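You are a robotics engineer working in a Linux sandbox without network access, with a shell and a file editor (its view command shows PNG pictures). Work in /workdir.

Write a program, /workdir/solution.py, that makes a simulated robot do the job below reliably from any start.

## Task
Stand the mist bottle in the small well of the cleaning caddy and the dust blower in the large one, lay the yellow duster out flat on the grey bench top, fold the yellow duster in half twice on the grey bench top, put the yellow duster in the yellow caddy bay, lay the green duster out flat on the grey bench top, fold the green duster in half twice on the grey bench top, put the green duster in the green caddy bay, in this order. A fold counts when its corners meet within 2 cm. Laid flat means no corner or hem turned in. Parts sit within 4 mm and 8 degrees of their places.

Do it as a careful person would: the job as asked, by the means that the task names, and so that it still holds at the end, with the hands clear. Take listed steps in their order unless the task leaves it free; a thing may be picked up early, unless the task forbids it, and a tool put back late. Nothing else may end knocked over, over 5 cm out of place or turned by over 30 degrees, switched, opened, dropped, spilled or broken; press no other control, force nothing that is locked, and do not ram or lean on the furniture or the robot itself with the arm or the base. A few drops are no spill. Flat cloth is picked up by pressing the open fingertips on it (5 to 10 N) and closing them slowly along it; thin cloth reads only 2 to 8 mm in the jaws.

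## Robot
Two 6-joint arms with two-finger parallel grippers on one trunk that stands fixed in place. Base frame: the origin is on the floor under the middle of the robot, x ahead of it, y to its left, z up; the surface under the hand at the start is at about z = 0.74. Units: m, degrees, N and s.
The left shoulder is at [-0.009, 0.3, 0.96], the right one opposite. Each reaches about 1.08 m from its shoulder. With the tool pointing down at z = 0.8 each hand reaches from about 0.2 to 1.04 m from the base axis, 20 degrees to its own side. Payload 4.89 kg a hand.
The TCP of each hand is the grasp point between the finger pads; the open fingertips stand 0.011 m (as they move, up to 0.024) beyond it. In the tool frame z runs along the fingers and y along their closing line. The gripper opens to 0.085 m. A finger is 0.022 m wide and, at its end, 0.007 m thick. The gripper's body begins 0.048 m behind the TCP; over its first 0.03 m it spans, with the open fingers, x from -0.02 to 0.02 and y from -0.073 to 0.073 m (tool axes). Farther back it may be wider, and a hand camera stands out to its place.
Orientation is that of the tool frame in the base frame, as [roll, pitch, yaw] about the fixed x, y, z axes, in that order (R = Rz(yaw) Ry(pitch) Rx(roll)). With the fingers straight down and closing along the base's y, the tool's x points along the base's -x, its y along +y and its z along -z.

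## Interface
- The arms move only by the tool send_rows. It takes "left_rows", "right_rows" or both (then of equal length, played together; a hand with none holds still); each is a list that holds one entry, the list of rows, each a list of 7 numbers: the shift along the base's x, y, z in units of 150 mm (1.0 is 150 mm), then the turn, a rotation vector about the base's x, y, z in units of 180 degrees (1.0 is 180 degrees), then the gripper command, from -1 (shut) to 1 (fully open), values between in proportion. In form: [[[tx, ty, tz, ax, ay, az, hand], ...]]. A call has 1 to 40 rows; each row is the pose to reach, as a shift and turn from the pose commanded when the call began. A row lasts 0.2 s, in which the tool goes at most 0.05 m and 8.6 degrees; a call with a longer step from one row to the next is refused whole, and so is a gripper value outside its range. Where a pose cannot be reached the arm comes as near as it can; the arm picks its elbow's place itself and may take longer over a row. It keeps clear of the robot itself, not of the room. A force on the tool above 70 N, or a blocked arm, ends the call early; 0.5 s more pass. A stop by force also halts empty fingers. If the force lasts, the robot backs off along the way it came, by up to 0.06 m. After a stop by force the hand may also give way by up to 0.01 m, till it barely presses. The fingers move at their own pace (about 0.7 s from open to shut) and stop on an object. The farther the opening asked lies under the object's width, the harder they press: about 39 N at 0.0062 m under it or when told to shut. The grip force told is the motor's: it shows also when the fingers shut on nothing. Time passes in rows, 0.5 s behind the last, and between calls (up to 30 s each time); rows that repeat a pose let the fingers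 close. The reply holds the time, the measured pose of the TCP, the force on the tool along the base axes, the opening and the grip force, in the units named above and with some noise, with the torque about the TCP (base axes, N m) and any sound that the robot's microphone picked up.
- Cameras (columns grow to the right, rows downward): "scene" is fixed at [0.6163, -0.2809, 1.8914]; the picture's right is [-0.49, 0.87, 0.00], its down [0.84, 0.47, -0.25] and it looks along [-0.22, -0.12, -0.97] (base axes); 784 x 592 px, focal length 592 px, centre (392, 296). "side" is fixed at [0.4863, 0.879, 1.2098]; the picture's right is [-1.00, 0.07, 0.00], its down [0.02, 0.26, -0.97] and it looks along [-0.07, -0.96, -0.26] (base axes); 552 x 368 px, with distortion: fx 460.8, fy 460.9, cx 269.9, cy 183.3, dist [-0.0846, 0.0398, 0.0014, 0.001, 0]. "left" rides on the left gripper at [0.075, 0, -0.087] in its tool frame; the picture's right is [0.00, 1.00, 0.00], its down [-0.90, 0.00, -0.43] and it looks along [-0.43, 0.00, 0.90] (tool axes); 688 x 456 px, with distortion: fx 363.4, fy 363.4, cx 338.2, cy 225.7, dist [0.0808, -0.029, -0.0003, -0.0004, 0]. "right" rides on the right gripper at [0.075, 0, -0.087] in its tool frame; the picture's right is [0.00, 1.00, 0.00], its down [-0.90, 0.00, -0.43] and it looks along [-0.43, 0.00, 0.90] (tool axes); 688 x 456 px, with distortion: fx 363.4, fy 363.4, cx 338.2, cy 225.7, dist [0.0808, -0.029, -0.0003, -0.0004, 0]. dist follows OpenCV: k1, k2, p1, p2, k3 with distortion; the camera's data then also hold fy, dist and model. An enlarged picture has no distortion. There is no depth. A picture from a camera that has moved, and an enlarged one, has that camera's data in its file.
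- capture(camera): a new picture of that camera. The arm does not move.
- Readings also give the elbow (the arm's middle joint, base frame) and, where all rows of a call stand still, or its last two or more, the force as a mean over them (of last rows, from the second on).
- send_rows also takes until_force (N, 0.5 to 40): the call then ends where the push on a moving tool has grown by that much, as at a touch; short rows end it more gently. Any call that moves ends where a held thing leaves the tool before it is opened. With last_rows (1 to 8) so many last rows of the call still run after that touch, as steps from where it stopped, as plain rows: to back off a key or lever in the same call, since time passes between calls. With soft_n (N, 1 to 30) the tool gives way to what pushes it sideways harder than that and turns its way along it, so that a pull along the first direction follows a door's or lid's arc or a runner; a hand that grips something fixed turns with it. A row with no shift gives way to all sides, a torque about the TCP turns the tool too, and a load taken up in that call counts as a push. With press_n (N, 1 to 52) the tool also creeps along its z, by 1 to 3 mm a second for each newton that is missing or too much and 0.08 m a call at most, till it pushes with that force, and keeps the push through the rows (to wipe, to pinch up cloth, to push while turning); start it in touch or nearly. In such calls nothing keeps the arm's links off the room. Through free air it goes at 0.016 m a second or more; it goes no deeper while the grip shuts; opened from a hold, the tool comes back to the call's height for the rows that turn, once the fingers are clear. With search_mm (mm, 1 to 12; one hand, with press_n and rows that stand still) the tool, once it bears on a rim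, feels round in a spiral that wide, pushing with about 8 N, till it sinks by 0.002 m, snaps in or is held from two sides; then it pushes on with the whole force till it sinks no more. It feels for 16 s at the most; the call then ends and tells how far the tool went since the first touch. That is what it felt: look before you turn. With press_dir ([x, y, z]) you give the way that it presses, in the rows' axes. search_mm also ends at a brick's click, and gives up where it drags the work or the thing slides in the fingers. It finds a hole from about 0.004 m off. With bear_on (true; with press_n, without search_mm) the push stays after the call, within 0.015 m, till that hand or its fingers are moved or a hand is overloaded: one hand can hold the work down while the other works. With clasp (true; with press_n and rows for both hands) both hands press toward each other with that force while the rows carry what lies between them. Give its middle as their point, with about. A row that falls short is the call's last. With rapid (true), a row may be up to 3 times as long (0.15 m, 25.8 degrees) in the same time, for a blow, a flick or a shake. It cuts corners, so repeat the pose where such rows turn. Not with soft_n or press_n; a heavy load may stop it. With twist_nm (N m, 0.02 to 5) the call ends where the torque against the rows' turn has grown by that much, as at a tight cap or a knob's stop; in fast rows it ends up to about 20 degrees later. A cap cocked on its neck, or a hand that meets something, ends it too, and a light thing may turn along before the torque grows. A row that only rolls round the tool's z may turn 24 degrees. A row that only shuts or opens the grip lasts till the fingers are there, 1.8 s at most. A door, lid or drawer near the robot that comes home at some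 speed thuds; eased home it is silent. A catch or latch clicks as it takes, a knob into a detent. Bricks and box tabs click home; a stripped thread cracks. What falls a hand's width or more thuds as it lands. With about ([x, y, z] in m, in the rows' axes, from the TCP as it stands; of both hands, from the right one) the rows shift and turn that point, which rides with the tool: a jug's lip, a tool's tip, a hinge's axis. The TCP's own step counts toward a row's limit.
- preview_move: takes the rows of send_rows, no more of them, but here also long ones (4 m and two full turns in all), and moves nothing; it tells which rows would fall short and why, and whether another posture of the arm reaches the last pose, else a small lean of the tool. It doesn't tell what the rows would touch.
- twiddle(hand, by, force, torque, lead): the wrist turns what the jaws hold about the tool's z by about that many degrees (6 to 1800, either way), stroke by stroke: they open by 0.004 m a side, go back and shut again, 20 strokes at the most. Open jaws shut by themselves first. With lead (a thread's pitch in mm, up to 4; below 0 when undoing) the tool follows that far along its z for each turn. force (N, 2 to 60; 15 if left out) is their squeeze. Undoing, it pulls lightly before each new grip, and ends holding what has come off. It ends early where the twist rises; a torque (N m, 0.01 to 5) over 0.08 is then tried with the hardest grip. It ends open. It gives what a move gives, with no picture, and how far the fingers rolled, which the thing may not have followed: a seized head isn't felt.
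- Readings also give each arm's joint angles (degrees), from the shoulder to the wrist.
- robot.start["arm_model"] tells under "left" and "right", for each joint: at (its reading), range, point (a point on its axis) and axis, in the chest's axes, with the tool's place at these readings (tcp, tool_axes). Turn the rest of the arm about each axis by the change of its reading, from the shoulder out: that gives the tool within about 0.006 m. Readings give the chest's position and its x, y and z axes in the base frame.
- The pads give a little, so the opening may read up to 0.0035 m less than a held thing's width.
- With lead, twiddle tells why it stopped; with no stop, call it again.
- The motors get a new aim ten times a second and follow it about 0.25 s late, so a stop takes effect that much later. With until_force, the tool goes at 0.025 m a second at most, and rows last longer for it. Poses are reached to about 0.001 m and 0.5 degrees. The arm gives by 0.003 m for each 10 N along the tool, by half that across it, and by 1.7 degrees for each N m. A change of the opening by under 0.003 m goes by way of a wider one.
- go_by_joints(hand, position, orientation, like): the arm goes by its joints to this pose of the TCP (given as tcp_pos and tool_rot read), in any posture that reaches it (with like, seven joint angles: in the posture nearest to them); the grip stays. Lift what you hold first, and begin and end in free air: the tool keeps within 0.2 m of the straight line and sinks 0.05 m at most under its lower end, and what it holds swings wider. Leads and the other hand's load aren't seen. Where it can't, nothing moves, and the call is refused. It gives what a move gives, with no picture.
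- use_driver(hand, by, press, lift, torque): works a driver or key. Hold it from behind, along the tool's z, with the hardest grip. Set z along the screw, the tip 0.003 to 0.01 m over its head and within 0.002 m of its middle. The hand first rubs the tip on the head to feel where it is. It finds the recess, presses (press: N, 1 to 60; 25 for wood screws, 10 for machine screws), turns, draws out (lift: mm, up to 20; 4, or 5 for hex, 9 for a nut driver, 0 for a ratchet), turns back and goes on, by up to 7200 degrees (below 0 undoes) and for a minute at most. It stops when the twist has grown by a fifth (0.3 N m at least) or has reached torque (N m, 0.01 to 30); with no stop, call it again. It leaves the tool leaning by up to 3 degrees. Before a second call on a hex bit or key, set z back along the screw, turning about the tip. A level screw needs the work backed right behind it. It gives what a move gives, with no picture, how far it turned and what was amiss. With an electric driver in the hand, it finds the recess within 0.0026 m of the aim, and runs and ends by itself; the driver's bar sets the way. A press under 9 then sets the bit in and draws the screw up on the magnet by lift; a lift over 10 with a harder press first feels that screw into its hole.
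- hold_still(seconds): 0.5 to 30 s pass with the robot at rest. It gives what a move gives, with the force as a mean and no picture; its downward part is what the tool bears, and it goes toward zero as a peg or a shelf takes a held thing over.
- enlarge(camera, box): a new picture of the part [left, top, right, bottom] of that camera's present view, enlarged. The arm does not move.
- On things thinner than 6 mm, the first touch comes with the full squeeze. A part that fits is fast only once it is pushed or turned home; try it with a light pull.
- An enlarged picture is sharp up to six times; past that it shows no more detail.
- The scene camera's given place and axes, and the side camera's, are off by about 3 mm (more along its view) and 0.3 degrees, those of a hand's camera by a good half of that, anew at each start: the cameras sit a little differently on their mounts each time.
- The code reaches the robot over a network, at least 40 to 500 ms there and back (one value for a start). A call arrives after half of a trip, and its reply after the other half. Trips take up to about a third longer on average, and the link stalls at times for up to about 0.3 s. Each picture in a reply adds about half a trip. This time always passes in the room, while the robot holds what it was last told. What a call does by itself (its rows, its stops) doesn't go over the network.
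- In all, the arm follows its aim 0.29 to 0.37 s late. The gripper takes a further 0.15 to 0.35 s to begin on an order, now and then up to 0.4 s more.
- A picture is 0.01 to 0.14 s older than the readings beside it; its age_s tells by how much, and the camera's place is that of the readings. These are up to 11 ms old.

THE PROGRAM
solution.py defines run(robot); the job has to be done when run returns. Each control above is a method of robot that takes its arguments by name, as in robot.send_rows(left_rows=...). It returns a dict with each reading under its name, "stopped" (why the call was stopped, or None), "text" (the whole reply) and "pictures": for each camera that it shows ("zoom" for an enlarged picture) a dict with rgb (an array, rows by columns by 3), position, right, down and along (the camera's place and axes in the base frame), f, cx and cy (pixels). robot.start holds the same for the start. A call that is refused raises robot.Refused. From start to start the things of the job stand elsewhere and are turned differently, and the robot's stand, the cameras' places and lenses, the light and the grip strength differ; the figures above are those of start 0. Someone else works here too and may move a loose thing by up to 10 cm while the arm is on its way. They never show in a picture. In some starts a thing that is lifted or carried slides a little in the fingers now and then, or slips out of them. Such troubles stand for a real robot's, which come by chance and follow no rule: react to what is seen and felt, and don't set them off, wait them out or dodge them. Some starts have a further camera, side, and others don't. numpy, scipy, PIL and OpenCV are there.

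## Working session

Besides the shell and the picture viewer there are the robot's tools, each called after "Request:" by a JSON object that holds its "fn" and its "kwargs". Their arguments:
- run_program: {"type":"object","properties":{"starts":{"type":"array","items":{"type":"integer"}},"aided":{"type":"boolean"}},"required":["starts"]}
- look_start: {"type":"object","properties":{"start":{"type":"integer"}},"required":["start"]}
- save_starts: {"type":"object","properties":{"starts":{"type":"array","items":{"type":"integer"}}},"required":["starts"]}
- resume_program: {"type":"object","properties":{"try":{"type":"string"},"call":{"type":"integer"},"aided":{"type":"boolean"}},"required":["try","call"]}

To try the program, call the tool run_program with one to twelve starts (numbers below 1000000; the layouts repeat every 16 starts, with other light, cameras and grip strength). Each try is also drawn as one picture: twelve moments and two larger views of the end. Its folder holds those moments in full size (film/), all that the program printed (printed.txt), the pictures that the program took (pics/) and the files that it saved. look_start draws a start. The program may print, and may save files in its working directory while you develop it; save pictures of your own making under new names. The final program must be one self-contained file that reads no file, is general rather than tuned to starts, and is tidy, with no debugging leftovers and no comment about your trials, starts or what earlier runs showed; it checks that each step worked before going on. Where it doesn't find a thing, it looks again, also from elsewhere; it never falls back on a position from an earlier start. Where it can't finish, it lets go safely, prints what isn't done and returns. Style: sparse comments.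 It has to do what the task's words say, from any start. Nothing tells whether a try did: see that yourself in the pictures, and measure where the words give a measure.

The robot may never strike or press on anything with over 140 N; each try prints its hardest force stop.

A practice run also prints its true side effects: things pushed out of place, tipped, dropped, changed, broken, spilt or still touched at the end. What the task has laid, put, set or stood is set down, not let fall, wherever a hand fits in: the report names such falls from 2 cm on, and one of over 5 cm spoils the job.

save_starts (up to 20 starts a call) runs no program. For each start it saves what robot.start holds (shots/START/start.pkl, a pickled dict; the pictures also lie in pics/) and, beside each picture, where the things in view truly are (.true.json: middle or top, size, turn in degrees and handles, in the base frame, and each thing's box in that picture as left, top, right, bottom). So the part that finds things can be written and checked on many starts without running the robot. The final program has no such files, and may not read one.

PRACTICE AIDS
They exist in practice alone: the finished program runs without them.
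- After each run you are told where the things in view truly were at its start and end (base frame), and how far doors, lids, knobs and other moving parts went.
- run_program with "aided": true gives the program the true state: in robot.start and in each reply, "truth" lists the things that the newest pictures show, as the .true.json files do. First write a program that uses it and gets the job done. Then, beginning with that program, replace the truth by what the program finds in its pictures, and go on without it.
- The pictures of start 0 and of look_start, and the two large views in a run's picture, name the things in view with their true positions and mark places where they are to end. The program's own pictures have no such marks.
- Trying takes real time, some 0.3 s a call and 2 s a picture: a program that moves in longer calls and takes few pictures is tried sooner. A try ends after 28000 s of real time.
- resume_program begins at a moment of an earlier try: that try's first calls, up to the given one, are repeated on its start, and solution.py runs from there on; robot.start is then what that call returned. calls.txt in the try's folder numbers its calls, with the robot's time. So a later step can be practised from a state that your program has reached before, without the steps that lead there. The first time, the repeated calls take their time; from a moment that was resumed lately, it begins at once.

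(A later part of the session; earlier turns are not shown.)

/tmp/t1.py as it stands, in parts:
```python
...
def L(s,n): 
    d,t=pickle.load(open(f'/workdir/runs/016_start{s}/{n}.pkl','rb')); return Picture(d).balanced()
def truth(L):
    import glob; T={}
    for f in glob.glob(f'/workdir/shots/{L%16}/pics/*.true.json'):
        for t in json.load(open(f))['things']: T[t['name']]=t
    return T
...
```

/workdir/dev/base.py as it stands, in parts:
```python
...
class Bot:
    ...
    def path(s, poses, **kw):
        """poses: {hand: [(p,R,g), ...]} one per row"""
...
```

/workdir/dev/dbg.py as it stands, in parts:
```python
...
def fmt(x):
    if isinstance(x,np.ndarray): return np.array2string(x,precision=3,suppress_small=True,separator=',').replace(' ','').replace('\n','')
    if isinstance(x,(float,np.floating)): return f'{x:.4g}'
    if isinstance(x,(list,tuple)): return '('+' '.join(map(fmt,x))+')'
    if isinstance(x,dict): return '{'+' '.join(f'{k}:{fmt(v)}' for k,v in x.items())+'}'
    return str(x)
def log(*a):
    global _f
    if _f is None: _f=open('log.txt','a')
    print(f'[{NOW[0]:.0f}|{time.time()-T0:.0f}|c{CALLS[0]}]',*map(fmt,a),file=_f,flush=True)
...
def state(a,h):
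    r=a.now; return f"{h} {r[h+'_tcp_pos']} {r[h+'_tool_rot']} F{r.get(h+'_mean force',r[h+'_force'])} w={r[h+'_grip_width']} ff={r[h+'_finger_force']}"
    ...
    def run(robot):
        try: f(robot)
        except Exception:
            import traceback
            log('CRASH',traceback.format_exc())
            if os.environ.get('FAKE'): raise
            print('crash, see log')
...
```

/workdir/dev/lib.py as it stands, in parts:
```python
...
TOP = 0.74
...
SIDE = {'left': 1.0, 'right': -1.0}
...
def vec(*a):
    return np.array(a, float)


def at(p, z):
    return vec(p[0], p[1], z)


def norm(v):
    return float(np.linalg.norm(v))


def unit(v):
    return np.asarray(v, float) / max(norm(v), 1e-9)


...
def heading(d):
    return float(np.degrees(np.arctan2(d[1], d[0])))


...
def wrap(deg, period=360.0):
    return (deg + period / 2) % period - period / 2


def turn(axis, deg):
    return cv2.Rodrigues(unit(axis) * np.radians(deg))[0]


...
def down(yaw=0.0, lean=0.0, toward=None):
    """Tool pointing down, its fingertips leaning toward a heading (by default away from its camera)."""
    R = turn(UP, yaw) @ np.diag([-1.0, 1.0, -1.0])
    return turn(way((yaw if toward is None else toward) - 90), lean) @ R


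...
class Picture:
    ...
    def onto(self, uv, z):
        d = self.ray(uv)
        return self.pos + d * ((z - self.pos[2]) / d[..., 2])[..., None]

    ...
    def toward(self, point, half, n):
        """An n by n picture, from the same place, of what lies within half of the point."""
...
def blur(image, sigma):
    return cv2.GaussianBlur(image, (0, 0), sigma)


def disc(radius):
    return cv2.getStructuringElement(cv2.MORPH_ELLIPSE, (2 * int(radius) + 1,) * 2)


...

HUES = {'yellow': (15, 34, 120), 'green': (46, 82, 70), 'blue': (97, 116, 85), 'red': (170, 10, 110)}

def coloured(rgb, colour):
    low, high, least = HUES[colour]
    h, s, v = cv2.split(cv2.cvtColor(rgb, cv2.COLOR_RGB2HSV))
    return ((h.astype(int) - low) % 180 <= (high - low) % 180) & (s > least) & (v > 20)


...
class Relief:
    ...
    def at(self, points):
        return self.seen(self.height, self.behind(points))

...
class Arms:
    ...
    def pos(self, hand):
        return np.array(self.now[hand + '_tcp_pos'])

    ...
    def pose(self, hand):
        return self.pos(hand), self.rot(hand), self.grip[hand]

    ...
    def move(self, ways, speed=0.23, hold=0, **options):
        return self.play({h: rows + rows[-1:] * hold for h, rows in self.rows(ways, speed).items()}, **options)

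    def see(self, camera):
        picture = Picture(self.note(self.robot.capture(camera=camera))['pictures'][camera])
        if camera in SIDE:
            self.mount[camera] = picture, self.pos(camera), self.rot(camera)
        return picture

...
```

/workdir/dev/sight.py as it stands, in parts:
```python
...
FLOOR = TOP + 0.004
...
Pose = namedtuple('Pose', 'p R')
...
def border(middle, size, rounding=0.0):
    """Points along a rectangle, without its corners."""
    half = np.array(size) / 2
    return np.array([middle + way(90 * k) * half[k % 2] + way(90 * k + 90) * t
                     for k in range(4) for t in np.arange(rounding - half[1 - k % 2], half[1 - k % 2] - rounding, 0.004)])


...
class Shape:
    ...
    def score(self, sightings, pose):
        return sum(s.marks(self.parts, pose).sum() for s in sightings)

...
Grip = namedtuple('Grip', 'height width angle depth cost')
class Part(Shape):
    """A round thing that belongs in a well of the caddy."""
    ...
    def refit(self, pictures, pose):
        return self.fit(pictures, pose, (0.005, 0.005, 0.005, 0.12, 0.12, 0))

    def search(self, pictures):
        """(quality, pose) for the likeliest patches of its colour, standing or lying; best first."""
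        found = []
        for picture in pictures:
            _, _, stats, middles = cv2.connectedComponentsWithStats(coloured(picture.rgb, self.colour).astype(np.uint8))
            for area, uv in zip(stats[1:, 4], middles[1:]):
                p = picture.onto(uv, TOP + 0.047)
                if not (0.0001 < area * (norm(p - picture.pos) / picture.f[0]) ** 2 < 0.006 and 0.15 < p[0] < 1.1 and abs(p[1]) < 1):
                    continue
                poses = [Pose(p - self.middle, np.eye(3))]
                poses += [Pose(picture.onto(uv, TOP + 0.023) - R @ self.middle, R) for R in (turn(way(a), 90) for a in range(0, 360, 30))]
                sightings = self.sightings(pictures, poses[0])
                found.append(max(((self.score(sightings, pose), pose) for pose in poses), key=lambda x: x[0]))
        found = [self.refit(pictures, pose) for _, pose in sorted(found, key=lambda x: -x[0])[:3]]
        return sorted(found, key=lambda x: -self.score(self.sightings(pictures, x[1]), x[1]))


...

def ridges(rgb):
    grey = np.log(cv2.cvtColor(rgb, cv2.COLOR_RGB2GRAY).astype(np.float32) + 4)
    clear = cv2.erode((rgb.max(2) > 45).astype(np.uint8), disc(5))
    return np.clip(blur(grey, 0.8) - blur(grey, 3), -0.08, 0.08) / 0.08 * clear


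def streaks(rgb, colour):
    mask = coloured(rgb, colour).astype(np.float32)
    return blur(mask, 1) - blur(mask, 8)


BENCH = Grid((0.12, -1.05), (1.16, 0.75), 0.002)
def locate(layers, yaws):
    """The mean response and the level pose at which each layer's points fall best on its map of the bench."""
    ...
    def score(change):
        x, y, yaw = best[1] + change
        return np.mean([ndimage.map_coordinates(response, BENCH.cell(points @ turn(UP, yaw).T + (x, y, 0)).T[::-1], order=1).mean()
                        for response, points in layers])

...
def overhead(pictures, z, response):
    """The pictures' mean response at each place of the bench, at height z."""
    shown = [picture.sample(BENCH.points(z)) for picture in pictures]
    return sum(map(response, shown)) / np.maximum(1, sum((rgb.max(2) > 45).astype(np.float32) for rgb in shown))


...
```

```bash
cd /workdir; python3 - <<'E'
s=open('dev/sight.py').read()
a=s.index("    def search(self, pictures):"); b=s.index("PLATE = ")
s=s[:a]+'''    def flipped(self, pose):
        R = pose.R @ np.diag([1.0, -1.0, -1.0])
        return Pose(pose.p + (pose.R - R) @ self.middle, R)

    def guesses(self, pictures):
        """A standing and a lying pose for each patch of its colour, each with its score."""
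        for picture in pictures:
            _, _, stats, middles = cv2.connectedComponentsWithStats(coloured(picture.rgb, self.colour).astype(np.uint8))
            for area, uv in zip(stats[1:, 4], middles[1:]):
                p, q = picture.onto(uv, FLOOR + self.middle[2]), picture.onto(uv, TOP + 0.023)
                if 0.0001 < area * (norm(p - picture.pos) / picture.f[0]) ** 2 < 0.006 and 0.2 < p[0] < 1.05 and abs(p[1]) < 0.95:
                    sightings = self.sightings(pictures, Pose(p - self.middle, np.eye(3)))
                    for centre, turns in ((p, [np.eye(3)]), (q, [turn(way(a), 90) for a in range(0, 180, 30)])):
                        poses = [Pose(centre - R @ self.middle, R) for R in turns]
                        yield max(((self.score(sightings, pose), pose) for pose in poses), key=lambda x: x[0])

    def search(self, pictures, near=None):
        """(quality, pose) for where it may be, best first; with near, only within 15 cm of that pose."""
        poses = [pose for _, pose in sorted(self.guesses(pictures), key=lambda x: -x[0]) if not near or norm(pose.p - near.p) < 0.2]
        poses = [pose for pose in poses if pose.R[2, 2] > 0.5][:3] + [pose for pose in poses if pose.R[2, 2] < 0.5][:3]
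        poses += [near] if near else []
        found = [self.refit(pictures, pose) for pose in poses + [self.flipped(pose) for pose in poses if pose.R[2, 2] < 0.5]]
        found = [(quality, pose) for quality, pose in found if -0.01 < self.lowest(pose) - TOP < 0.035]
        return sorted(found, key=lambda x: -x[0] * self.score(self.sightings(pictures, x[1]), x[1]) * (x[0] > 0))

    def lowest(self, pose):
        return min(pose.p[2] + pose.R[2, 2] * h - r * norm(pose.R[:2, 2]) for h, r in self.rings)


BOTTLE = Part('mist bottle', 'blue',
              [('white', (0, 0.0185), (0.02, 0.0185)), ('blue', (0.02, 0.0185), (0.043, 0.0185), (0.067, 0.0185)),
               ('white', (0.067, 0.0185), (0.079, 0.0185), (0.088, 0.01)), ('blue', (0.088, 0.01), (0.1015, 0.01)),
               ('white', (0.1015, 0.007), (0.113, 0.007))], vec(-0.15, 0.1, 0),
              [Grip(0.066, 0.037, 0, 0.015, 0), Grip(0.058, 0.037, 45, 0.01, 0.2), Grip(0.058, 0.037, 62, 0.01, 0.2),
               Grip(0.1, 0.02, 62, 0.006, 1.5), Grip(0.1, 0.02, 75, 0.006, 1.5)])
BLOWER = Part('dust blower', 'red',
              [('red', (0, 0.0195), (0.014, 0.0248), (0.03, 0.0248), (0.045, 0.0248), (0.065, 0.018), (0.075, 0.007)),
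               ('black', (0.075, 0.005), (0.096, 0.0035), (0.118, 0.002))], vec(-0.06, 0.1, 0),
              [Grip(0.044, 0.05, angle, 0.012, 0) for angle in (42, 52, 62)])
'''+s[b:]
s+='''

def find_box(pictures, size, top, yaws):
    """The response and the pose of the bright rim of a tub or basket."""
    return locate([(overhead(pictures, top, ridges), border(vec(0, 0, 0), size, 0.025))], yaws)
'''
open('dev/sight.py','w').write(s)
E
python3 /tmp/t1.py; cat > /tmp/t4.py <<'E'
import sys; sys.path.insert(0,'/tmp')
from t1 import *
rows=[]
for s in (3,12,15):
    S=[L(s,'S_left'),L(s,'S_right')]; row=[]
    for z in (0.81,0.79,0.74):
        r=overhead(S,z,ridges); row.append(np.clip(r*127+128,0,255).astype(np.uint8))
    rows.append(np.hstack(row))
cv2.imwrite('/tmp/m.png',cv2.resize(np.vstack(rows),None,fx=0.72,fy=0.72,interpolation=cv2.INTER_AREA))
E
python3 /tmp/t4.py
```

```text
3 caddy 0.6825 [-0.906,2.489] 0.04575 1.6
   C 0.7368 [-1.482,0.664] -0.1243
   bo [(0.79, '[3.536,1.275,0.642] tilt 99.43'), (0.66, '[28.638,2.495,5.864] tilt 84.51'), (0.54, '[15.025,-12.657,25.604] tilt 59.98'), (0.27, '[81.67,172.132,3.175] tilt 98.03'), (0.24, '[199.421,99.868,1.611] tilt 98.13'), (0.09, '[-66.579,204.708,39.803] tilt 19.12'), (0.07, '[56.883,177.393,2.613] tilt 89.28'), (0.07, '[188.768,80.577,1.141] tilt 86.5'), (-0.15, '[-38.258,3.565,41.692] tilt 7.62')] 4.4
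     close 0.6778 [-0.295,-0.152,-1.498] tilt 88.77 0.5
   bl [(0.9, '[2.544,1.24,-3.134] tilt 1.254'), (0.7, '[34.913,-12.285,-32.444] tilt 80.42')] 1.0
     close 0.9405 [0.412,0.187,-1.092] tilt 0.1236 0.2
4 caddy 0.7162 [2.26,0.112] 0.08814 1.4
   C 0.7291 [1.2,0.492] -0.1895
   bo [(0.22, '[-20.996,-3.575,-15.811] tilt 79.54'), (0.2, '[-17.376,-3.667,-18.514] tilt 92.77'), (0.2, '[4.463,1.659,-21.833] tilt 100.9'), (0.19, '[5.05,-0.529,-22.508] tilt 100.9'), (0.19, '[-68.063,616.847,-33.844] tilt 80.3'), (0.08, '[-74.15,611.099,-35.406] tilt 98.66'), (0.1, '[228.943,594.745,-1.695] tilt 4.13'), (-0.08, '[129.608,562.701,2.214] tilt 7.597'), (-0.12, '[-2.644,580.09,-2.405] tilt 7.644')] 4.6
     close 0.2807 [-20.888,-8.173,-30.816] tilt 79.11 0.5
   bl [(0.91, '[0.761,-1.539,0.48] tilt 0.3992'), (0.91, '[0.985,-1.472,1.692] tilt 0.6422'), (0.76, '[16.455,24.062,-30.673] tilt 98.15'), (0.75, '[2.423,21.829,-41.265] tilt 127.8'), (0.69, '[-10.526,-25.931,-29.141] tilt 100.4'), (0.69, '[352.152,691.319,18.444] tilt 2.838'), (0.61, '[362.518,755.238,-23.115] tilt 64.87'), (0.52, '[362.912,732.18,-35.205] tilt 97.9')] 2.5
     close 0.9413 [-0.039,1.05,1.214] tilt 0.2546 0.2
5 caddy 0.6899 [-0.698,-2.469] -0.2016 1.5
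   C 0.7791 [-1.618,-1.818] -0.2039
   bo [(0.17, '[3.995,-9.66,-29.271] tilt 94.92'), (0.22, '[-219.73,676.534,-28.075] tilt 87.02'), (0.13, '[-20.92,-7.148,-26.43] tilt 83.82'), (0.16, '[29.03,560.471,-28.921] tilt 87.55'), (0.07, '[-234.871,657.665,-32.187] tilt 91.02'), (-0.08, '[-229.415,661.07,4.333] tilt 7.023'), (-0.02, '[12.172,546.499,-33.692] tilt 90.57')] 4.4
     close 0.3624 [3.159,2.712,-39.447] tilt 100 0.4
   bl [(0.84, '[-0.102,-1.899,2.539] tilt 0.7245'), (0.84, '[0.871,-1.737,2.606] tilt 1.402'), (0.75, '[31.226,-15.141,-29.784] tilt 96.45'), (0.73, '[18.975,16.755,-25.392] tilt 90.21'), (0.67, '[-24.69,-27.473,-24.211] tilt 99.8'), (0.69, '[153.08,657.49,33.906] tilt 24.71'), (0.69, '[182.49,631.589,-7.302] tilt 89.81')] 2.4
     close 0.9428 [0.16,-1.349,-1.089] tilt 0.2115 0.2
10 caddy 0.7336 [-3.043,1.853] 0.07459 1.4
   C 0.7474 [-1.902,0.95] -0.09418
   bo [(0.26, '[5.085,-13.823,-45.382] tilt 88.13'), (0.25, '[3.882,-11.455,-43.307] tilt 88.14'), (0.17, '[108.817,607.177,-35.503] tilt 82.09'), (-0.0, '[-91.914,766.941,3.22] tilt 8.399'), (-0.09, '[51.056,698.092,4.643] tilt 0.928')] 4.4
     close 0.4565 [16.299,-3.227,-66.05] tilt 104.7 0.3
   bl [(0.88, '[-7.843,0.564,7.381] tilt 5.06'), (0.68, '[27.449,-0.317,-36.064] tilt 101'), (0.67, '[-26.295,0.725,-29.932] tilt 82.65'), (0.8, '[-35.818,2.402,2.393] tilt 62.51'), (0.53, '[-10.556,31.41,-32.554] tilt 100.3')] 1.9
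     close 0.9437 [-1.186,1.687,0.193] tilt 0.5526 0.2
12 caddy 0.7536 [-0.218,-1.375] 0.1092 1.6
   C 0.75 [-1.04,-2.527] -0.005734
   bo [(0.84, '[-1.919,2.844,2.758] tilt 88.2'), (0.74, '[-7.536,29.496,-8.09] tilt 85.45'), (0.55, '[0.736,8.449,33.979] tilt 68.86'), (0.19, '[-72.414,343.101,36.443] tilt 8.995'), (0.1, '[-89.161,373.557,-5.472] tilt 94.32'), (0.02, '[-99.817,350.461,-6.961] tilt 98.88'), (-0.03, '[-98.453,379.232,33.187] tilt 7.42')] 5.3
     close 0.8747 [0.932,-1.127,-1.571] tilt 82.01 0.4
   bl [(0.85, '[-3.003,1.101,3.565] tilt 3.484')] 0.7
     close 0.9259 [0.223,-2.45,-0.049] tilt 0.7703 0.2
15 caddy 0.6445 [1.375,-0.1] -0.163 1.4
   C 0.6931 [0.175,1.37] -0.2223
   bo [(0.35, '[8.636,-14.411,-46.772] tilt 91.59'), (0.32, '[8.062,-11.402,-43.088] tilt 90.63'), (0.2, '[28.439,539.283,-4.917] tilt 4.044'), (0.17, '[35.996,527.264,-43.595] tilt 102.3'), (-0.01, '[-136.457,517.224,-3.09] tilt 11.81'), (-0.09, '[-108.62,542.154,4.771] tilt 9.123'), (-0.05, '[13.77,535.678,-41.405] tilt 93.74')] 5.0
     close 0.3849 [15.457,2.839,-72.915] tilt 96.36 0.4
   bl [(0.91, '[1.316,-1.507,1.532] tilt 102.5'), (0.81, '[4.903,-51.242,1.271] tilt 94.87'), (0.89, '[-15.786,-40.089,27.96] tilt 46.71'), (0.68, '[343.379,597.036,22.6] tilt 132.6'), (0.69, '[231.819,537.857,68.608] tilt 6.386'), (0.67, '[272.211,585.541,48.017] tilt 5.612')] 2.3
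     close 0.9267 [0.098,1.531,0.979] tilt 100.4 0.2
```

View /tmp/m.png

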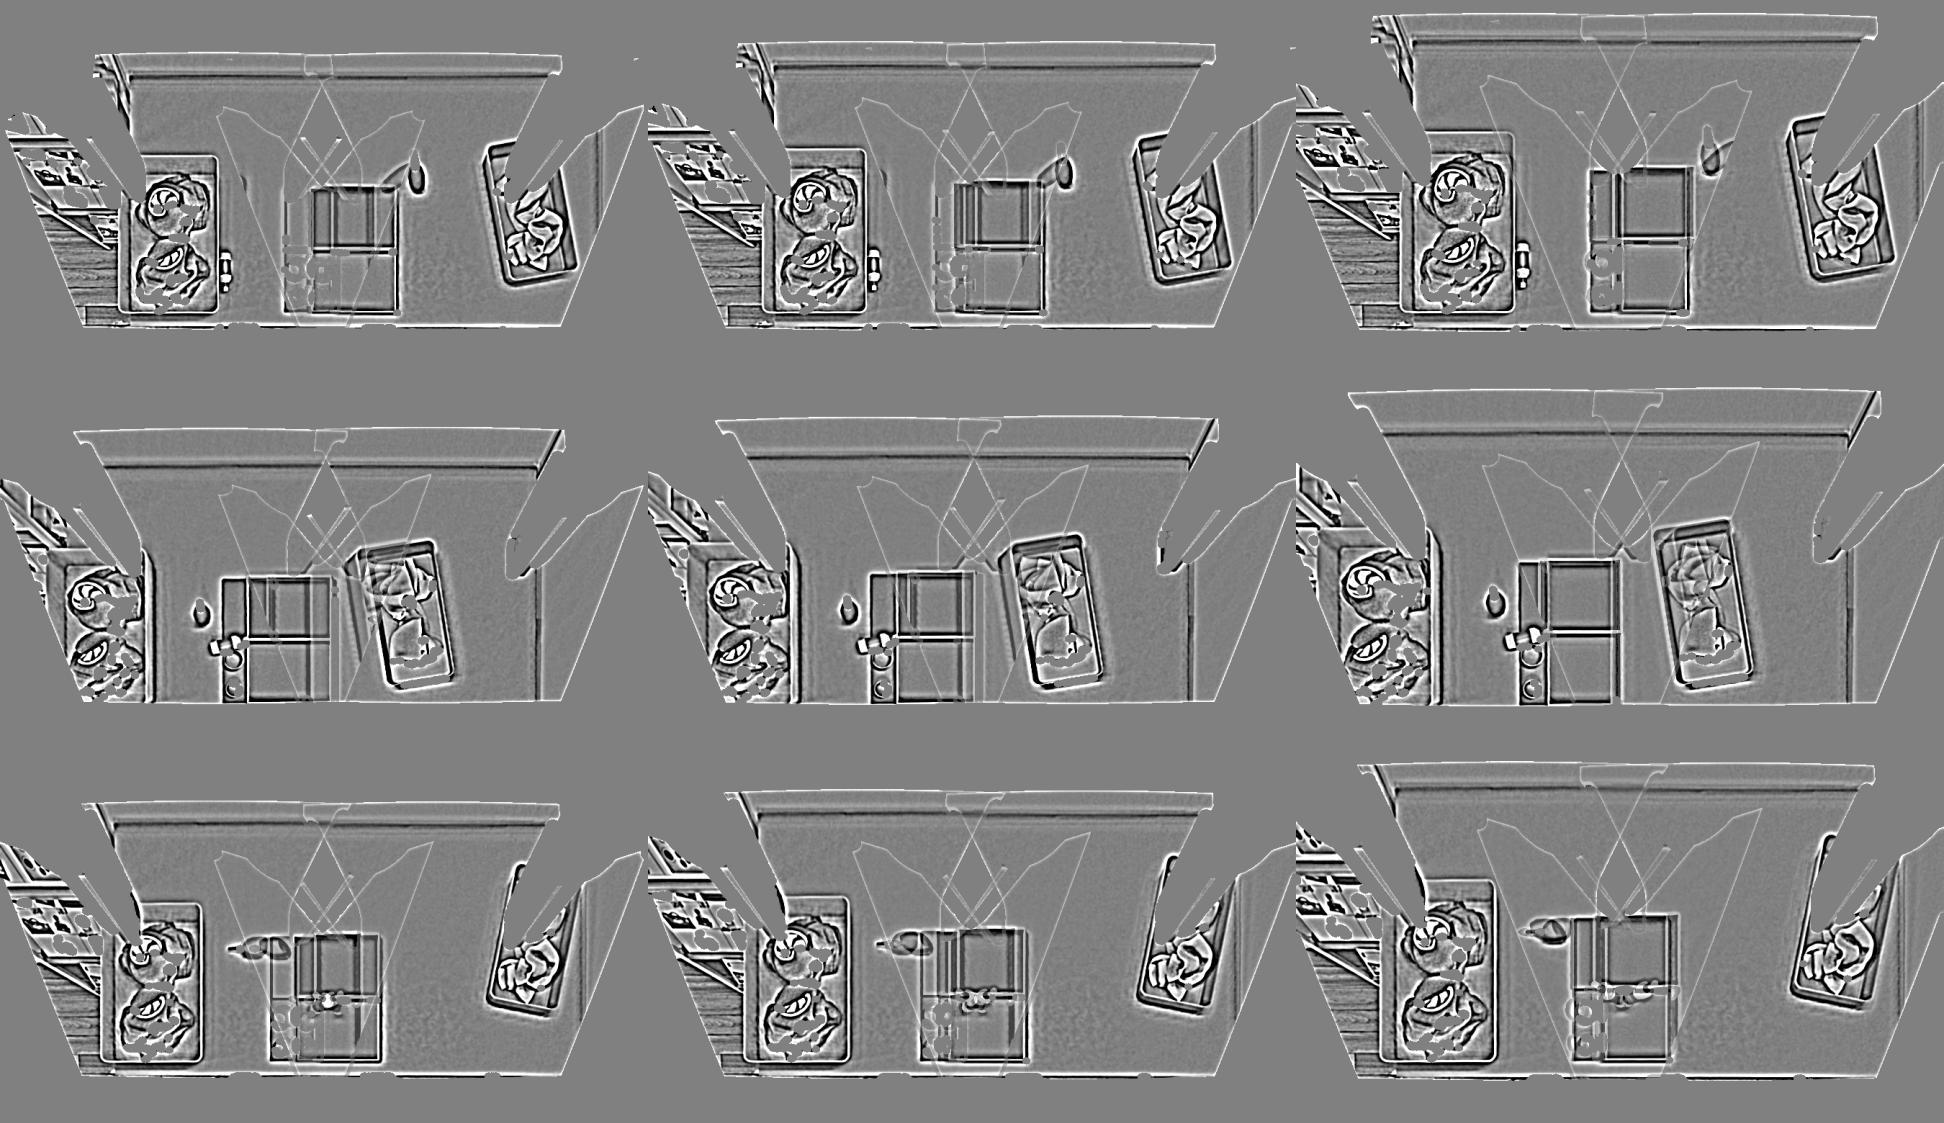

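```bash
cd /workdir; python3 - <<'E'
s=open('dev/sight.py').read()
a=s.index("                    for centre, turns in"); b=s.index("    def search(")
s=s[:a]+'''                    standing = [Pose(p - self.middle + unit((p - picture.pos) * XY) * s, np.eye(3)) for s in (0, 0.008, 0.016, 0.024)]
                    lying = [Pose(q - R @ self.middle, R) for R in (turn(way(a), 90) for a in range(0, 180, 30))]
                    for poses in (standing, lying):
                        yield max(((self.score(sightings, pose), pose) for pose in poses), key=lambda x: x[0])

'''+s[b:]
a=s.index("def find_box(")
s=s[:a]+'''def find_tub(pictures):
    blue = overhead(pictures, TUB_TOP, lambda rgb: coloured(rgb, 'blue') - 0.5 * (rgb.max(2) > 45))
    edge = [border(vec(0, 0, 0), np.add(TUB, more), 0.03) for more in (-0.012, 0.012, -0.003)]
    return locate([(2 * blue, edge[0]), (-2 * blue, edge[1]), (overhead(pictures, TUB_TOP, ridges), edge[2])], range(-90, 90, 3))


def find_basket(pictures):
    return locate([(overhead(pictures, BASKET_TOP, ridges), border(vec(0, 0, 0), np.subtract(BASKET, 0.004), 0.025))], range(-90, 90, 2))


def find_walls(pictures):
    """How far ahead and how far to the right the dark lines at the walls' feet run."""
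    dark, points = -overhead(pictures, TOP, ridges), BENCH.points(TOP)
    x, y = points[:, 0, 0], points[0, :, 1]
    ahead = np.percentile(dark[:, np.abs(y + 0.2) < 0.45], 35, axis=1) * (x > 0.85)
    wall = x[ahead >= 0.6 * ahead.max()].min() + BENCH.res
    beside = np.percentile(dark[(x > 0.4) & (x < wall)], 40, axis=0) * (y < -0.6)
    print(ahead.max(), beside.max())  #D
    return float(wall), float(y[beside.argmax()]) if beside.max() > 0.1 else -2.0
'''
s=s.replace("TONES = ","TUB, TUB_TOP = (0.4, 0.2), TOP + 0.05\nBASKET, BASKET_TOP = (0.44, 0.28), TOP + 0.07\nTONES = ")
open('dev/sight.py','w').write(s)
E
cat > /tmp/t4.py <<'E'
import sys; sys.path.insert(0,'/tmp')
from t1 import *
for s in (3,4,5,10,12,15):
    S=[L(s,'S_left'),L(s,'S_right')]; T=truth(s); cx,cy,_=T['grey bench top']['top']; t=time.time()
    q,p=find_tub(S); tub=T.get('cloth tub',{'centre':p.p,'yaw':0}); print(s,'tub',fmt(q),fmt((p.p-tub['centre'])[:2]*1000),fmt(wrap(heading(p.R[:,0])-tub['yaw']-90,180)))
    q,p=find_basket(S); print('  basket',fmt(q),fmt((p.p[:2]-(cx-0.138,cy+0.559))*1000),fmt(heading(p.R[:,0])))
    w=find_walls(S); print('  walls',fmt((w[0]-cx,w[1]-cy)),round(time.time()-t,1))
    for n,c in (('bo',T['mist bottle']['centre']),):
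        for P in S:
            v=P.toward(np.array(c),0.05,100).rgb; h=cv2.cvtColor(v,cv2.COLOR_RGB2HSV); m=(h[...,1]>85)&(h[...,0]>90)&(h[...,0]<120)
            if m.sum()>20: print('   label hue',np.percentile(h[m][:,0],[2,10,50,90,98]),'sat',np.percentile(h[m][:,1],[10,50]))
    v=S[0].toward(vec(cx-0.138,cy+0.559,0.8),0.15,100).rgb; h=cv2.cvtColor(v,cv2.COLOR_RGB2HSV); m=(h[...,1]>85)&(h[...,0]>80)&(h[...,0]<120); print('   shirt hue',np.percentile(h[m][:,0],[2,10,50,90,98]))
    v=S[1].toward(np.array(tub['centre']),0.15,100).rgb; h=cv2.cvtColor(v,cv2.COLOR_RGB2HSV); m=(h[...,1]>85)&(h[...,0]>90)&(h[...,0]<125); print('   tub hue',np.percentile(h[m][:,0],[2,10,50,90,98]),'sat',np.percentile(h[m][:,1],[2,10,50]))
E
python3 /tmp/t4.py; python3 /tmp/t1.py | grep -A1 ' bo ' | cut -c1-200
```

```text
3 tub 0.4708 [-1.362,0.21] 0.5097
  basket 0.4681 [-116.517,-861.154] -90.45
0.43040156 0.0
  walls (0.396 -1.723) 3.6
   label hue [103. 103. 104. 105. 105.] sat [114. 144.]
   shirt hue [95. 96. 96. 97. 98.]
   tub hue [101. 107. 108. 108. 109.] sat [ 94. 115. 131.]
4 tub 0.6234 [-9.175,3.042] -0.2925
  basket 0.8127 [-1.944,-3.982] 0.00635
0.50074697 0.37435055
  walls (0.4 -0.701) 5.0
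   label hue [ 98. 101. 102. 103. 104.] sat [122. 166.]
   label hue [101. 103. 104. 105. 106.] sat [ 94. 120.]
   shirt hue [95. 95. 96. 97. 97.]
   tub hue [104. 107. 108. 108. 109.] sat [ 94. 115. 133.]
5 tub 0.3987 [-16.077,-3.751] -1.214
  basket 0.5253 [-116.383,-868.623] -90.16
0.21509528 -0.0
  walls (0.4 -1.773) 3.9
   label hue [101. 102. 102. 104. 105.] sat [110. 152.]
   label hue [102. 102. 103. 104. 105.] sat [100. 133.]
   shirt hue [95. 95. 96. 97. 98.]
   tub hue [103. 107. 108. 108. 109.] sat [ 96. 118. 134.]
10 tub 0.7958 [0.001,0.114] 0.3369
  basket 0.6228 [3.994,-281.99] 0.007386
0.49100876 0.0
  walls (0.396 -1.923) 4.1
   label hue [102. 102. 103. 104. 105.] sat [109. 152.]
   label hue [103. 103. 104. 105. 106.] sat [ 96. 134.]
   shirt hue [94. 95. 96. 97. 98.]
   tub hue [100. 106. 108. 109. 109.] sat [ 92. 105. 118.]
12 tub 0.7269 [2.647,-1.313] 0.2897
  basket 0.5852 [4.091,-280.045] -0.01627
0.5174351 0.0
  walls (0.396 -1.923) 3.9
   label hue [103. 103. 104. 105. 105.] sat [114. 146.]
   shirt hue [95. 95. 96. 97. 98.]
   tub hue [101. 105. 108. 109. 109.] sat [ 94. 107. 120.]
15 tub 0.5714 [0.,0.] 78.47
  basket 0.4779 [-113.275,-867.569] -90.45
0.38442373 0.1588035
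  walls (0.4 -0.695) 3.8
   label hue [ 99.   102.   103.   104.   105.08] sat [101. 160.]
   label hue [ 98. 101. 102. 104. 105.] sat [105. 162.]
   shirt hue [94. 95. 96. 97. 98.]
   tub hue [105. 107. 108. 108. 109.] sat [ 93. 112. 129.]
   bo [(0.79, '[3.536,1.275,0.642] tilt 99.43'), (0.66, '[28.638,2.495,5.864] tilt 84.51'), (0.45, '[15.806,-8.876,57.745] tilt 52.34'), (0.27, '[81.67,172.132,3.175] tilt 98.03'), (0.24, '[199.421,99
     close 0.6778 [-0.295,-0.152,-1.498] tilt 88.77 0.3
--
   bo [(0.51, '[-0.097,-0.367,5.85] tilt 1.266'), (0.5, '[0.088,-0.284,5.791] tilt 1.274'), (0.22, '[-20.996,-3.575,-15.811] tilt 79.54'), (0.2, '[-17.376,-3.667,-18.514] tilt 92.77'), (0.2, '[4.463,1
     close 0.8473 [-0.034,0.417,1.832] tilt 0.6423 0.3
--
   bo [(0.46, '[-1.273,-3.035,3.292] tilt 1.433'), (0.46, '[-1.445,-2.944,3.32] tilt 1.097'), (0.17, '[3.995,-9.66,-29.271] tilt 94.92'), (0.22, '[-219.73,676.534,-28.075] tilt 87.02'), (0.13, '[-20.9
     close 0.8187 [-0.131,-1.149,-1.026] tilt 0.7183 0.3
--
   bo [(0.69, '[-2.223,2.507,3.875] tilt 0.1235'), (0.68, '[-2.556,2.088,4.727] tilt 0.8006'), (0.26, '[5.085,-13.823,-45.382] tilt 88.13'), (0.25, '[3.882,-11.455,-43.307] tilt 88.14'), (0.17, '[108.
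     close 0.8288 [-0.419,1.671,-1.155] tilt 0.7515 0.3
--
   bo [(0.84, '[-1.919,2.844,2.758] tilt 88.2'), (0.83, '[-4.124,3.893,10.319] tilt 90.43'), (0.74, '[-7.536,29.496,-8.09] tilt 85.45'), (0.29, '[-116.346,452.086,37.068] tilt 10.94'), (0.1, '[-89.161
     close 0.8747 [0.932,-1.127,-1.571] tilt 82.01 0.5
--
   bo [(0.78, '[0.379,0.357,3.41] tilt 0.4392'), (0.78, '[0.369,-0.12,3.578] tilt 0.142'), (0.35, '[8.636,-14.411,-46.772] tilt 91.59'), (0.32, '[8.062,-11.402,-43.088] tilt 90.63'), (0.18, '[26.236,5
     close 0.8792 [0.409,2.266,-0.405] tilt 0.4041 0.4
```

```bash
cd /workdir; python3 - <<'E'
s=open('dev/sight.py').read()
a=s.index("def ridges(rgb):"); b=s.index("def streaks(")
s=s[:a]+'''def ridges(rgb, sign=1, width=3):
    """How much each pixel stands out as a thin bright line, or (sign < 0) a dark one."""
    grey = sign * blur(np.log(cv2.cvtColor(rgb, cv2.COLOR_RGB2GRAY).astype(np.float32) + 4), 0.8)
    clear = cv2.erode((rgb.max(2) > 45).astype(np.uint8), disc(5))
    return np.minimum(cv2.morphologyEx(grey, cv2.MORPH_TOPHAT, disc(width)) / 0.08, 1) * clear


'''+s[b:]
s=s.replace("dark, points = -overhead(pictures, TOP, ridges), BENCH.points(TOP)","dark, points = overhead(pictures, TOP, functools.partial(ridges, sign=-1, width=5)), BENCH.points(TOP)")
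s=s.replace("    print(ahead.max(), beside.max())  #D\n","    log('walls', ahead.max(), beside.max())  #D\n")
open('dev/sight.py','w').write(s)
s=open('dev/lib.py').read()
s=s.replace("'blue': (97, 116, 85)","'blue': (99, 116, 85)")
open('dev/lib.py','w').write(s)
E
cat > solution.py <<'E'
import sys; sys.path.insert(0,'/workdir/dev')
from sight import *
@guarded
def run(robot):
    a=Arms(robot); P=[]
    a.move({h:[(at(a.pos(h),1.2),)] for h in SIDE})
    for ys in ((0.33,-0.3),(0.03,-0.58)):
        a.move({h:[(vec(.33,y,1.2),down(),1.0)] for h,y in zip(SIDE,ys)},hold=2); log(state(a,'left'),state(a,'right'))
        P+=[a.see(h).data for h in SIDE]
    pickle.dump(P,open('O.pkl','wb'))
E
cd /tmp; python3 /tmp/t4.py | grep -v hue; tail -6 log.txt
```

```text
3 tub 0.4895 [-1.839,3.565] 0.2251
  basket 0.819 [0.002,1.943] 0.0005012
  walls (0.392 -1.723) 4.3
4 tub 0.6111 [-13.143,5.07] -0.1437
  basket 0.7652 [-1.996,-4.008] -0.004789
  walls (0.396 -0.701) 3.9
5 tub 0.4088 [-18.031,0.919] 0.00347
  basket 0.7776 [1.978,-2.04] 0.01293
  walls (0.398 -1.773) 4.1
10 tub 0.7121 [-5.794,-1.262] -0.2448
  basket 0.528 [3.519,-281.28] 0.388
  walls (0.394 -1.923) 3.8
12 tub 0.6509 [-2.188,-2.282] 0.199
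  basket 0.5096 [2.883,-280.441] 0.8986
  walls (0.394 -1.923) 4.1
15 tub 0.6299 [0.,0.] 78.55
  basket 0.725 [-31.961,-0.109] 0.02967
  walls (0.396 -1.773) 4.0
[0|4|c0] walls 1 0.01205
[0|8|c0] walls 1 0.8474
[0|12|c0] walls 0.7887 0.007516
[0|16|c0] walls 1 0.02793
[0|20|c0] walls 1 0.02281
[0|25|c0] walls 1 0.07985
```

Request:
{"fn": "run_program", "kwargs": {"starts": [160,161,162,163,164,165,166,167], "aided": true}}

```text
start 160: the program ran to its end; ended at 8 s after 7 calls; force stops 0; side effects: none; picture: runs/021_start160/film.png
truly, at the start (base frame, m): mist bottle middle [0.444, -0.123, 0.8], turned -54.0 degrees; dust blower middle [0.593, -0.365, 0.799], turned -172.0 degrees; yellow duster middle [0.555, -0.772, 0.765]; grey bench top top [0.648, -0.227, 0.74], turned -90.0 degrees; yellow caddy bay top [0.585, -0.192, 0.744], turned -90.0 degrees; green duster middle [0.712, -0.797, 0.762]; green caddy bay top [0.392, -0.192, 0.744], turned -90.0 degrees; cleaning caddy middle [0.488, -0.155, 0.753], turned -90.0 degrees; cloth tub middle [0.644, -0.78, 0.765], turned -99.0 degrees
truly, at the end (base frame, m): mist bottle middle [0.444, -0.123, 0.8], turned -54.0 degrees; dust blower middle [0.593, -0.365, 0.799], turned -172.0 degrees; yellow duster middle [0.555, -0.772, 0.765]; grey bench top top [0.648, -0.227, 0.74], turned -90.0 degrees; yellow caddy bay top [0.585, -0.192, 0.744], turned -90.0 degrees; green duster middle [0.712, -0.797, 0.762]; green caddy bay top [0.392, -0.192, 0.744], turned -90.0 degrees

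start 161: the program ran to its end; ended at 9 s after 7 calls; force stops 0; side effects: none; picture: runs/021_start161/film.png
truly, at the start (base frame, m): mist bottle middle [0.609, 0.066, 0.796], turned -149.0 degrees; dust blower middle [0.565, -0.307, 0.799], turned -22.0 degrees; yellow duster middle [0.36, -0.687, 0.765]; grey bench top top [0.598, -0.177, 0.74], turned -90.0 degrees; yellow caddy bay top [0.535, -0.142, 0.744], turned -90.0 degrees; green duster middle [0.517, -0.659, 0.762]; green caddy bay top [0.342, -0.142, 0.744], turned -90.0 degrees; cloth tub middle [0.446, -0.666, 0.765], turned -80.0 degrees; cleaning caddy middle [0.438, -0.105, 0.753], turned -90.0 degrees
truly, at the end (base frame, m): mist bottle middle [0.609, 0.066, 0.796], turned -149.0 degrees; dust blower middle [0.565, -0.307, 0.799], turned -22.0 degrees; yellow duster middle [0.36, -0.687, 0.765]; grey bench top top [0.598, -0.177, 0.74], turned -90.0 degrees; yellow caddy bay top [0.535, -0.142, 0.744], turned -90.0 degrees; green duster middle [0.517, -0.659, 0.762]; green caddy bay top [0.342, -0.142, 0.744], turned -90.0 degrees

start 162: the program ran to its end; ended at 8 s after 7 calls; force stops 0; side effects: none; picture: runs/021_start162/film.png
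truly, at the start (base frame, m): mist bottle middle [0.577, -0.19, 0.8], turned 116.0 degrees; dust blower middle [0.449, 0.076, 0.799], turned 167.0 degrees; yellow duster middle [0.668, -0.475, 0.765]; grey bench top top [0.598, -0.177, 0.74], turned -90.0 degrees; yellow caddy bay top [0.535, -0.142, 0.744], turned -90.0 degrees; green duster middle [0.513, -0.439, 0.762]; green caddy bay top [0.342, -0.142, 0.744], turned -90.0 degrees; cleaning caddy middle [0.438, -0.105, 0.753], turned -90.0 degrees; cloth tub middle [0.58, -0.46, 0.765], turned 77.0 degrees
truly, at the end (base frame, m): mist bottle middle [0.577, -0.19, 0.8], turned 116.0 degrees; dust blower middle [0.449, 0.076, 0.799], turned 167.0 degrees; yellow duster middle [0.668, -0.475, 0.765]; grey bench top top [0.598, -0.177, 0.74], turned -90.0 degrees; yellow caddy bay top [0.535, -0.142, 0.744], turned -90.0 degrees; green duster middle [0.513, -0.439, 0.762]; green caddy bay top [0.342, -0.142, 0.744], turned -90.0 degrees

start 163: the program ran to its end; ended at 9 s after 7 calls; force stops 0; side effects: none; picture: runs/021_start163/film.png
truly, at the start (base frame, m): mist bottle middle [0.415, 0.121, 0.758], turned -88.0 degrees; dust blower middle [0.696, -0.403, 0.799], turned -126.0 degrees; yellow duster middle [0.513, -0.762, 0.765]; grey bench top top [0.648, -0.277, 0.74], turned -90.0 degrees; yellow caddy bay top [0.584, -0.242, 0.744], turned -90.0 degrees; green duster middle [0.669, -0.733, 0.762]; green caddy bay top [0.391, -0.242, 0.744], turned -90.0 degrees; cleaning caddy middle [0.488, -0.205, 0.753], turned -90.0 degrees; cloth tub middle [0.599, -0.74, 0.765], turned -80.0 degrees; teal t-shirt middle [0.413, 0.29, 0.774]; wash basket middle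 [0.51, 0.282, 0.775], turned -90.0 degrees
truly, at the end (base frame, m): mist bottle middle [0.415, 0.121, 0.758], turned -88.0 degrees; dust blower middle [0.696, -0.403, 0.799], turned -126.0 degrees; yellow duster middle [0.513, -0.762, 0.765]; grey bench top top [0.648, -0.277, 0.74], turned -90.0 degrees; yellow caddy bay top [0.584, -0.242, 0.744], turned -90.0 degrees; green duster middle [0.669, -0.733, 0.762]; green caddy bay top [0.391, -0.242, 0.744], turned -90.0 degrees

start 164: the program ran to its end; ended at 12 s after 7 calls; force stops 0; side effects: none; picture: runs/021_start164/film.png
truly, at the start (base frame, m): mist bottle middle [0.456, -0.312, 0.796], turned -171.0 degrees; dust blower middle [0.534, -0.043, 0.811], turned 86.0 degrees; yellow duster middle [0.534, -0.71, 0.765]; grey bench top top [0.648, -0.227, 0.74], turned -90.0 degrees; yellow caddy bay top [0.585, -0.192, 0.744], turned -90.0 degrees; green duster middle [0.689, -0.746, 0.762]; green caddy bay top [0.392, -0.192, 0.744], turned -90.0 degrees; cleaning caddy middle [0.488, -0.155, 0.753], turned -90.0 degrees; cloth tub middle [0.622, -0.724, 0.765], turned -103.0 degrees
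truly, at the end (base frame, m): mist bottle middle [0.456, -0.312, 0.796], turned -171.0 degrees; dust blower middle [0.534, -0.043, 0.811], turned 86.0 degrees; yellow duster middle [0.534, -0.71, 0.765]; grey bench top top [0.648, -0.227, 0.74], turned -90.0 degrees; yellow caddy bay top [0.585, -0.192, 0.744], turned -90.0 degrees; green duster middle [0.689, -0.746, 0.762]; green caddy bay top [0.392, -0.192, 0.744], turned -90.0 degrees

start 165: the program ran to its end; ended at 7 s after 7 calls; force stops 0; side effects: none; picture: runs/021_start165/film.png
truly, at the start (base frame, m): mist bottle middle [0.558, -0.309, 0.796], turned 147.0 degrees; dust blower middle [0.719, -0.031, 0.799], turned 134.0 degrees; yellow duster middle [0.538, -0.776, 0.765]; grey bench top top [0.648, -0.227, 0.74], turned -90.0 degrees; yellow caddy bay top [0.585, -0.192, 0.744], turned -90.0 degrees; green duster middle [0.695, -0.802, 0.762]; green caddy bay top [0.392, -0.192, 0.744], turned -90.0 degrees; teal t-shirt middle [0.413, 0.34, 0.774]; wash basket middle [0.51, 0.332, 0.775], turned -90.0 degrees; teal t-shirt middle [0.607, 0.325, 0.774]; cloth tub middle [0.626, -0.785, 0.765], turned -100.0 degrees
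truly, at the end (base frame, m): mist bottle middle [0.558, -0.309, 0.796], turned 147.0 degrees; dust blower middle [0.719, -0.031, 0.799], turned 134.0 degrees; yellow duster middle [0.538, -0.776, 0.765]; grey bench top top [0.648, -0.227, 0.74], turned -90.0 degrees; yellow caddy bay top [0.585, -0.192, 0.744], turned -90.0 degrees; green duster middle [0.695, -0.802, 0.762]; green caddy bay top [0.392, -0.192, 0.744], turned -90.0 degrees

start 166: the program ran to its end; ended at 9 s after 7 calls; force stops 0; side effects: none; picture: runs/021_start166/film.png
truly, at the start (base frame, m): mist bottle middle [0.475, -0.026, 0.8], turned -90.0 degrees; dust blower middle [0.513, 0.097, 0.811], turned -49.0 degrees; yellow duster middle [0.459, -0.617, 0.765]; grey bench top top [0.598, -0.077, 0.74], turned -90.0 degrees; yellow caddy bay top [0.535, -0.042, 0.744], turned -90.0 degrees; green duster middle [0.618, -0.629, 0.762]; green caddy bay top [0.342, -0.042, 0.744], turned -90.0 degrees; cloth tub middle [0.548, -0.618, 0.765], turned -94.0 degrees; cleaning caddy middle [0.438, -0.005, 0.753], turned -90.0 degrees
truly, at the end (base frame, m): mist bottle middle [0.475, -0.026, 0.8], turned -90.0 degrees; dust blower middle [0.513, 0.097, 0.811], turned -49.0 degrees; yellow duster middle [0.459, -0.617, 0.765]; grey bench top top [0.598, -0.077, 0.74], turned -90.0 degrees; yellow caddy bay top [0.535, -0.042, 0.744], turned -90.0 degrees; green duster middle [0.618, -0.629, 0.762]; green caddy bay top [0.342, -0.042, 0.744], turned -90.0 degrees

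start 167: the program ran to its end; ended at 8 s after 7 calls; force stops 0; side effects: none; picture: runs/021_start167/film.png
truly, at the start (base frame, m): mist bottle middle [0.449, -0.263, 0.8], turned -133.0 degrees; dust blower middle [0.639, -0.169, 0.803], turned -139.0 degrees; yellow duster middle [0.427, -0.679, 0.765]; grey bench top top [0.648, -0.227, 0.74], turned -90.0 degrees; yellow caddy bay top [0.585, -0.192, 0.744], turned -90.0 degrees; green duster middle [0.58, -0.724, 0.762]; green caddy bay top [0.392, -0.192, 0.744], turned -90.0 degrees; cleaning caddy middle [0.488, -0.155, 0.753], turned -90.0 degrees; cloth tub middle [0.514, -0.698, 0.765], turned -107.0 degrees
truly, at the end (base frame, m): mist bottle middle [0.449, -0.263, 0.8], turned -133.0 degrees; dust blower middle [0.639, -0.169, 0.803], turned -139.0 degrees; yellow duster middle [0.427, -0.679, 0.765]; grey bench top top [0.648, -0.227, 0.74], turned -90.0 degrees; yellow caddy bay top [0.585, -0.192, 0.744], turned -90.0 degrees; green duster middle [0.58, -0.724, 0.762]; green caddy bay top [0.392, -0.192, 0.744], turned -90.0 degrees
```

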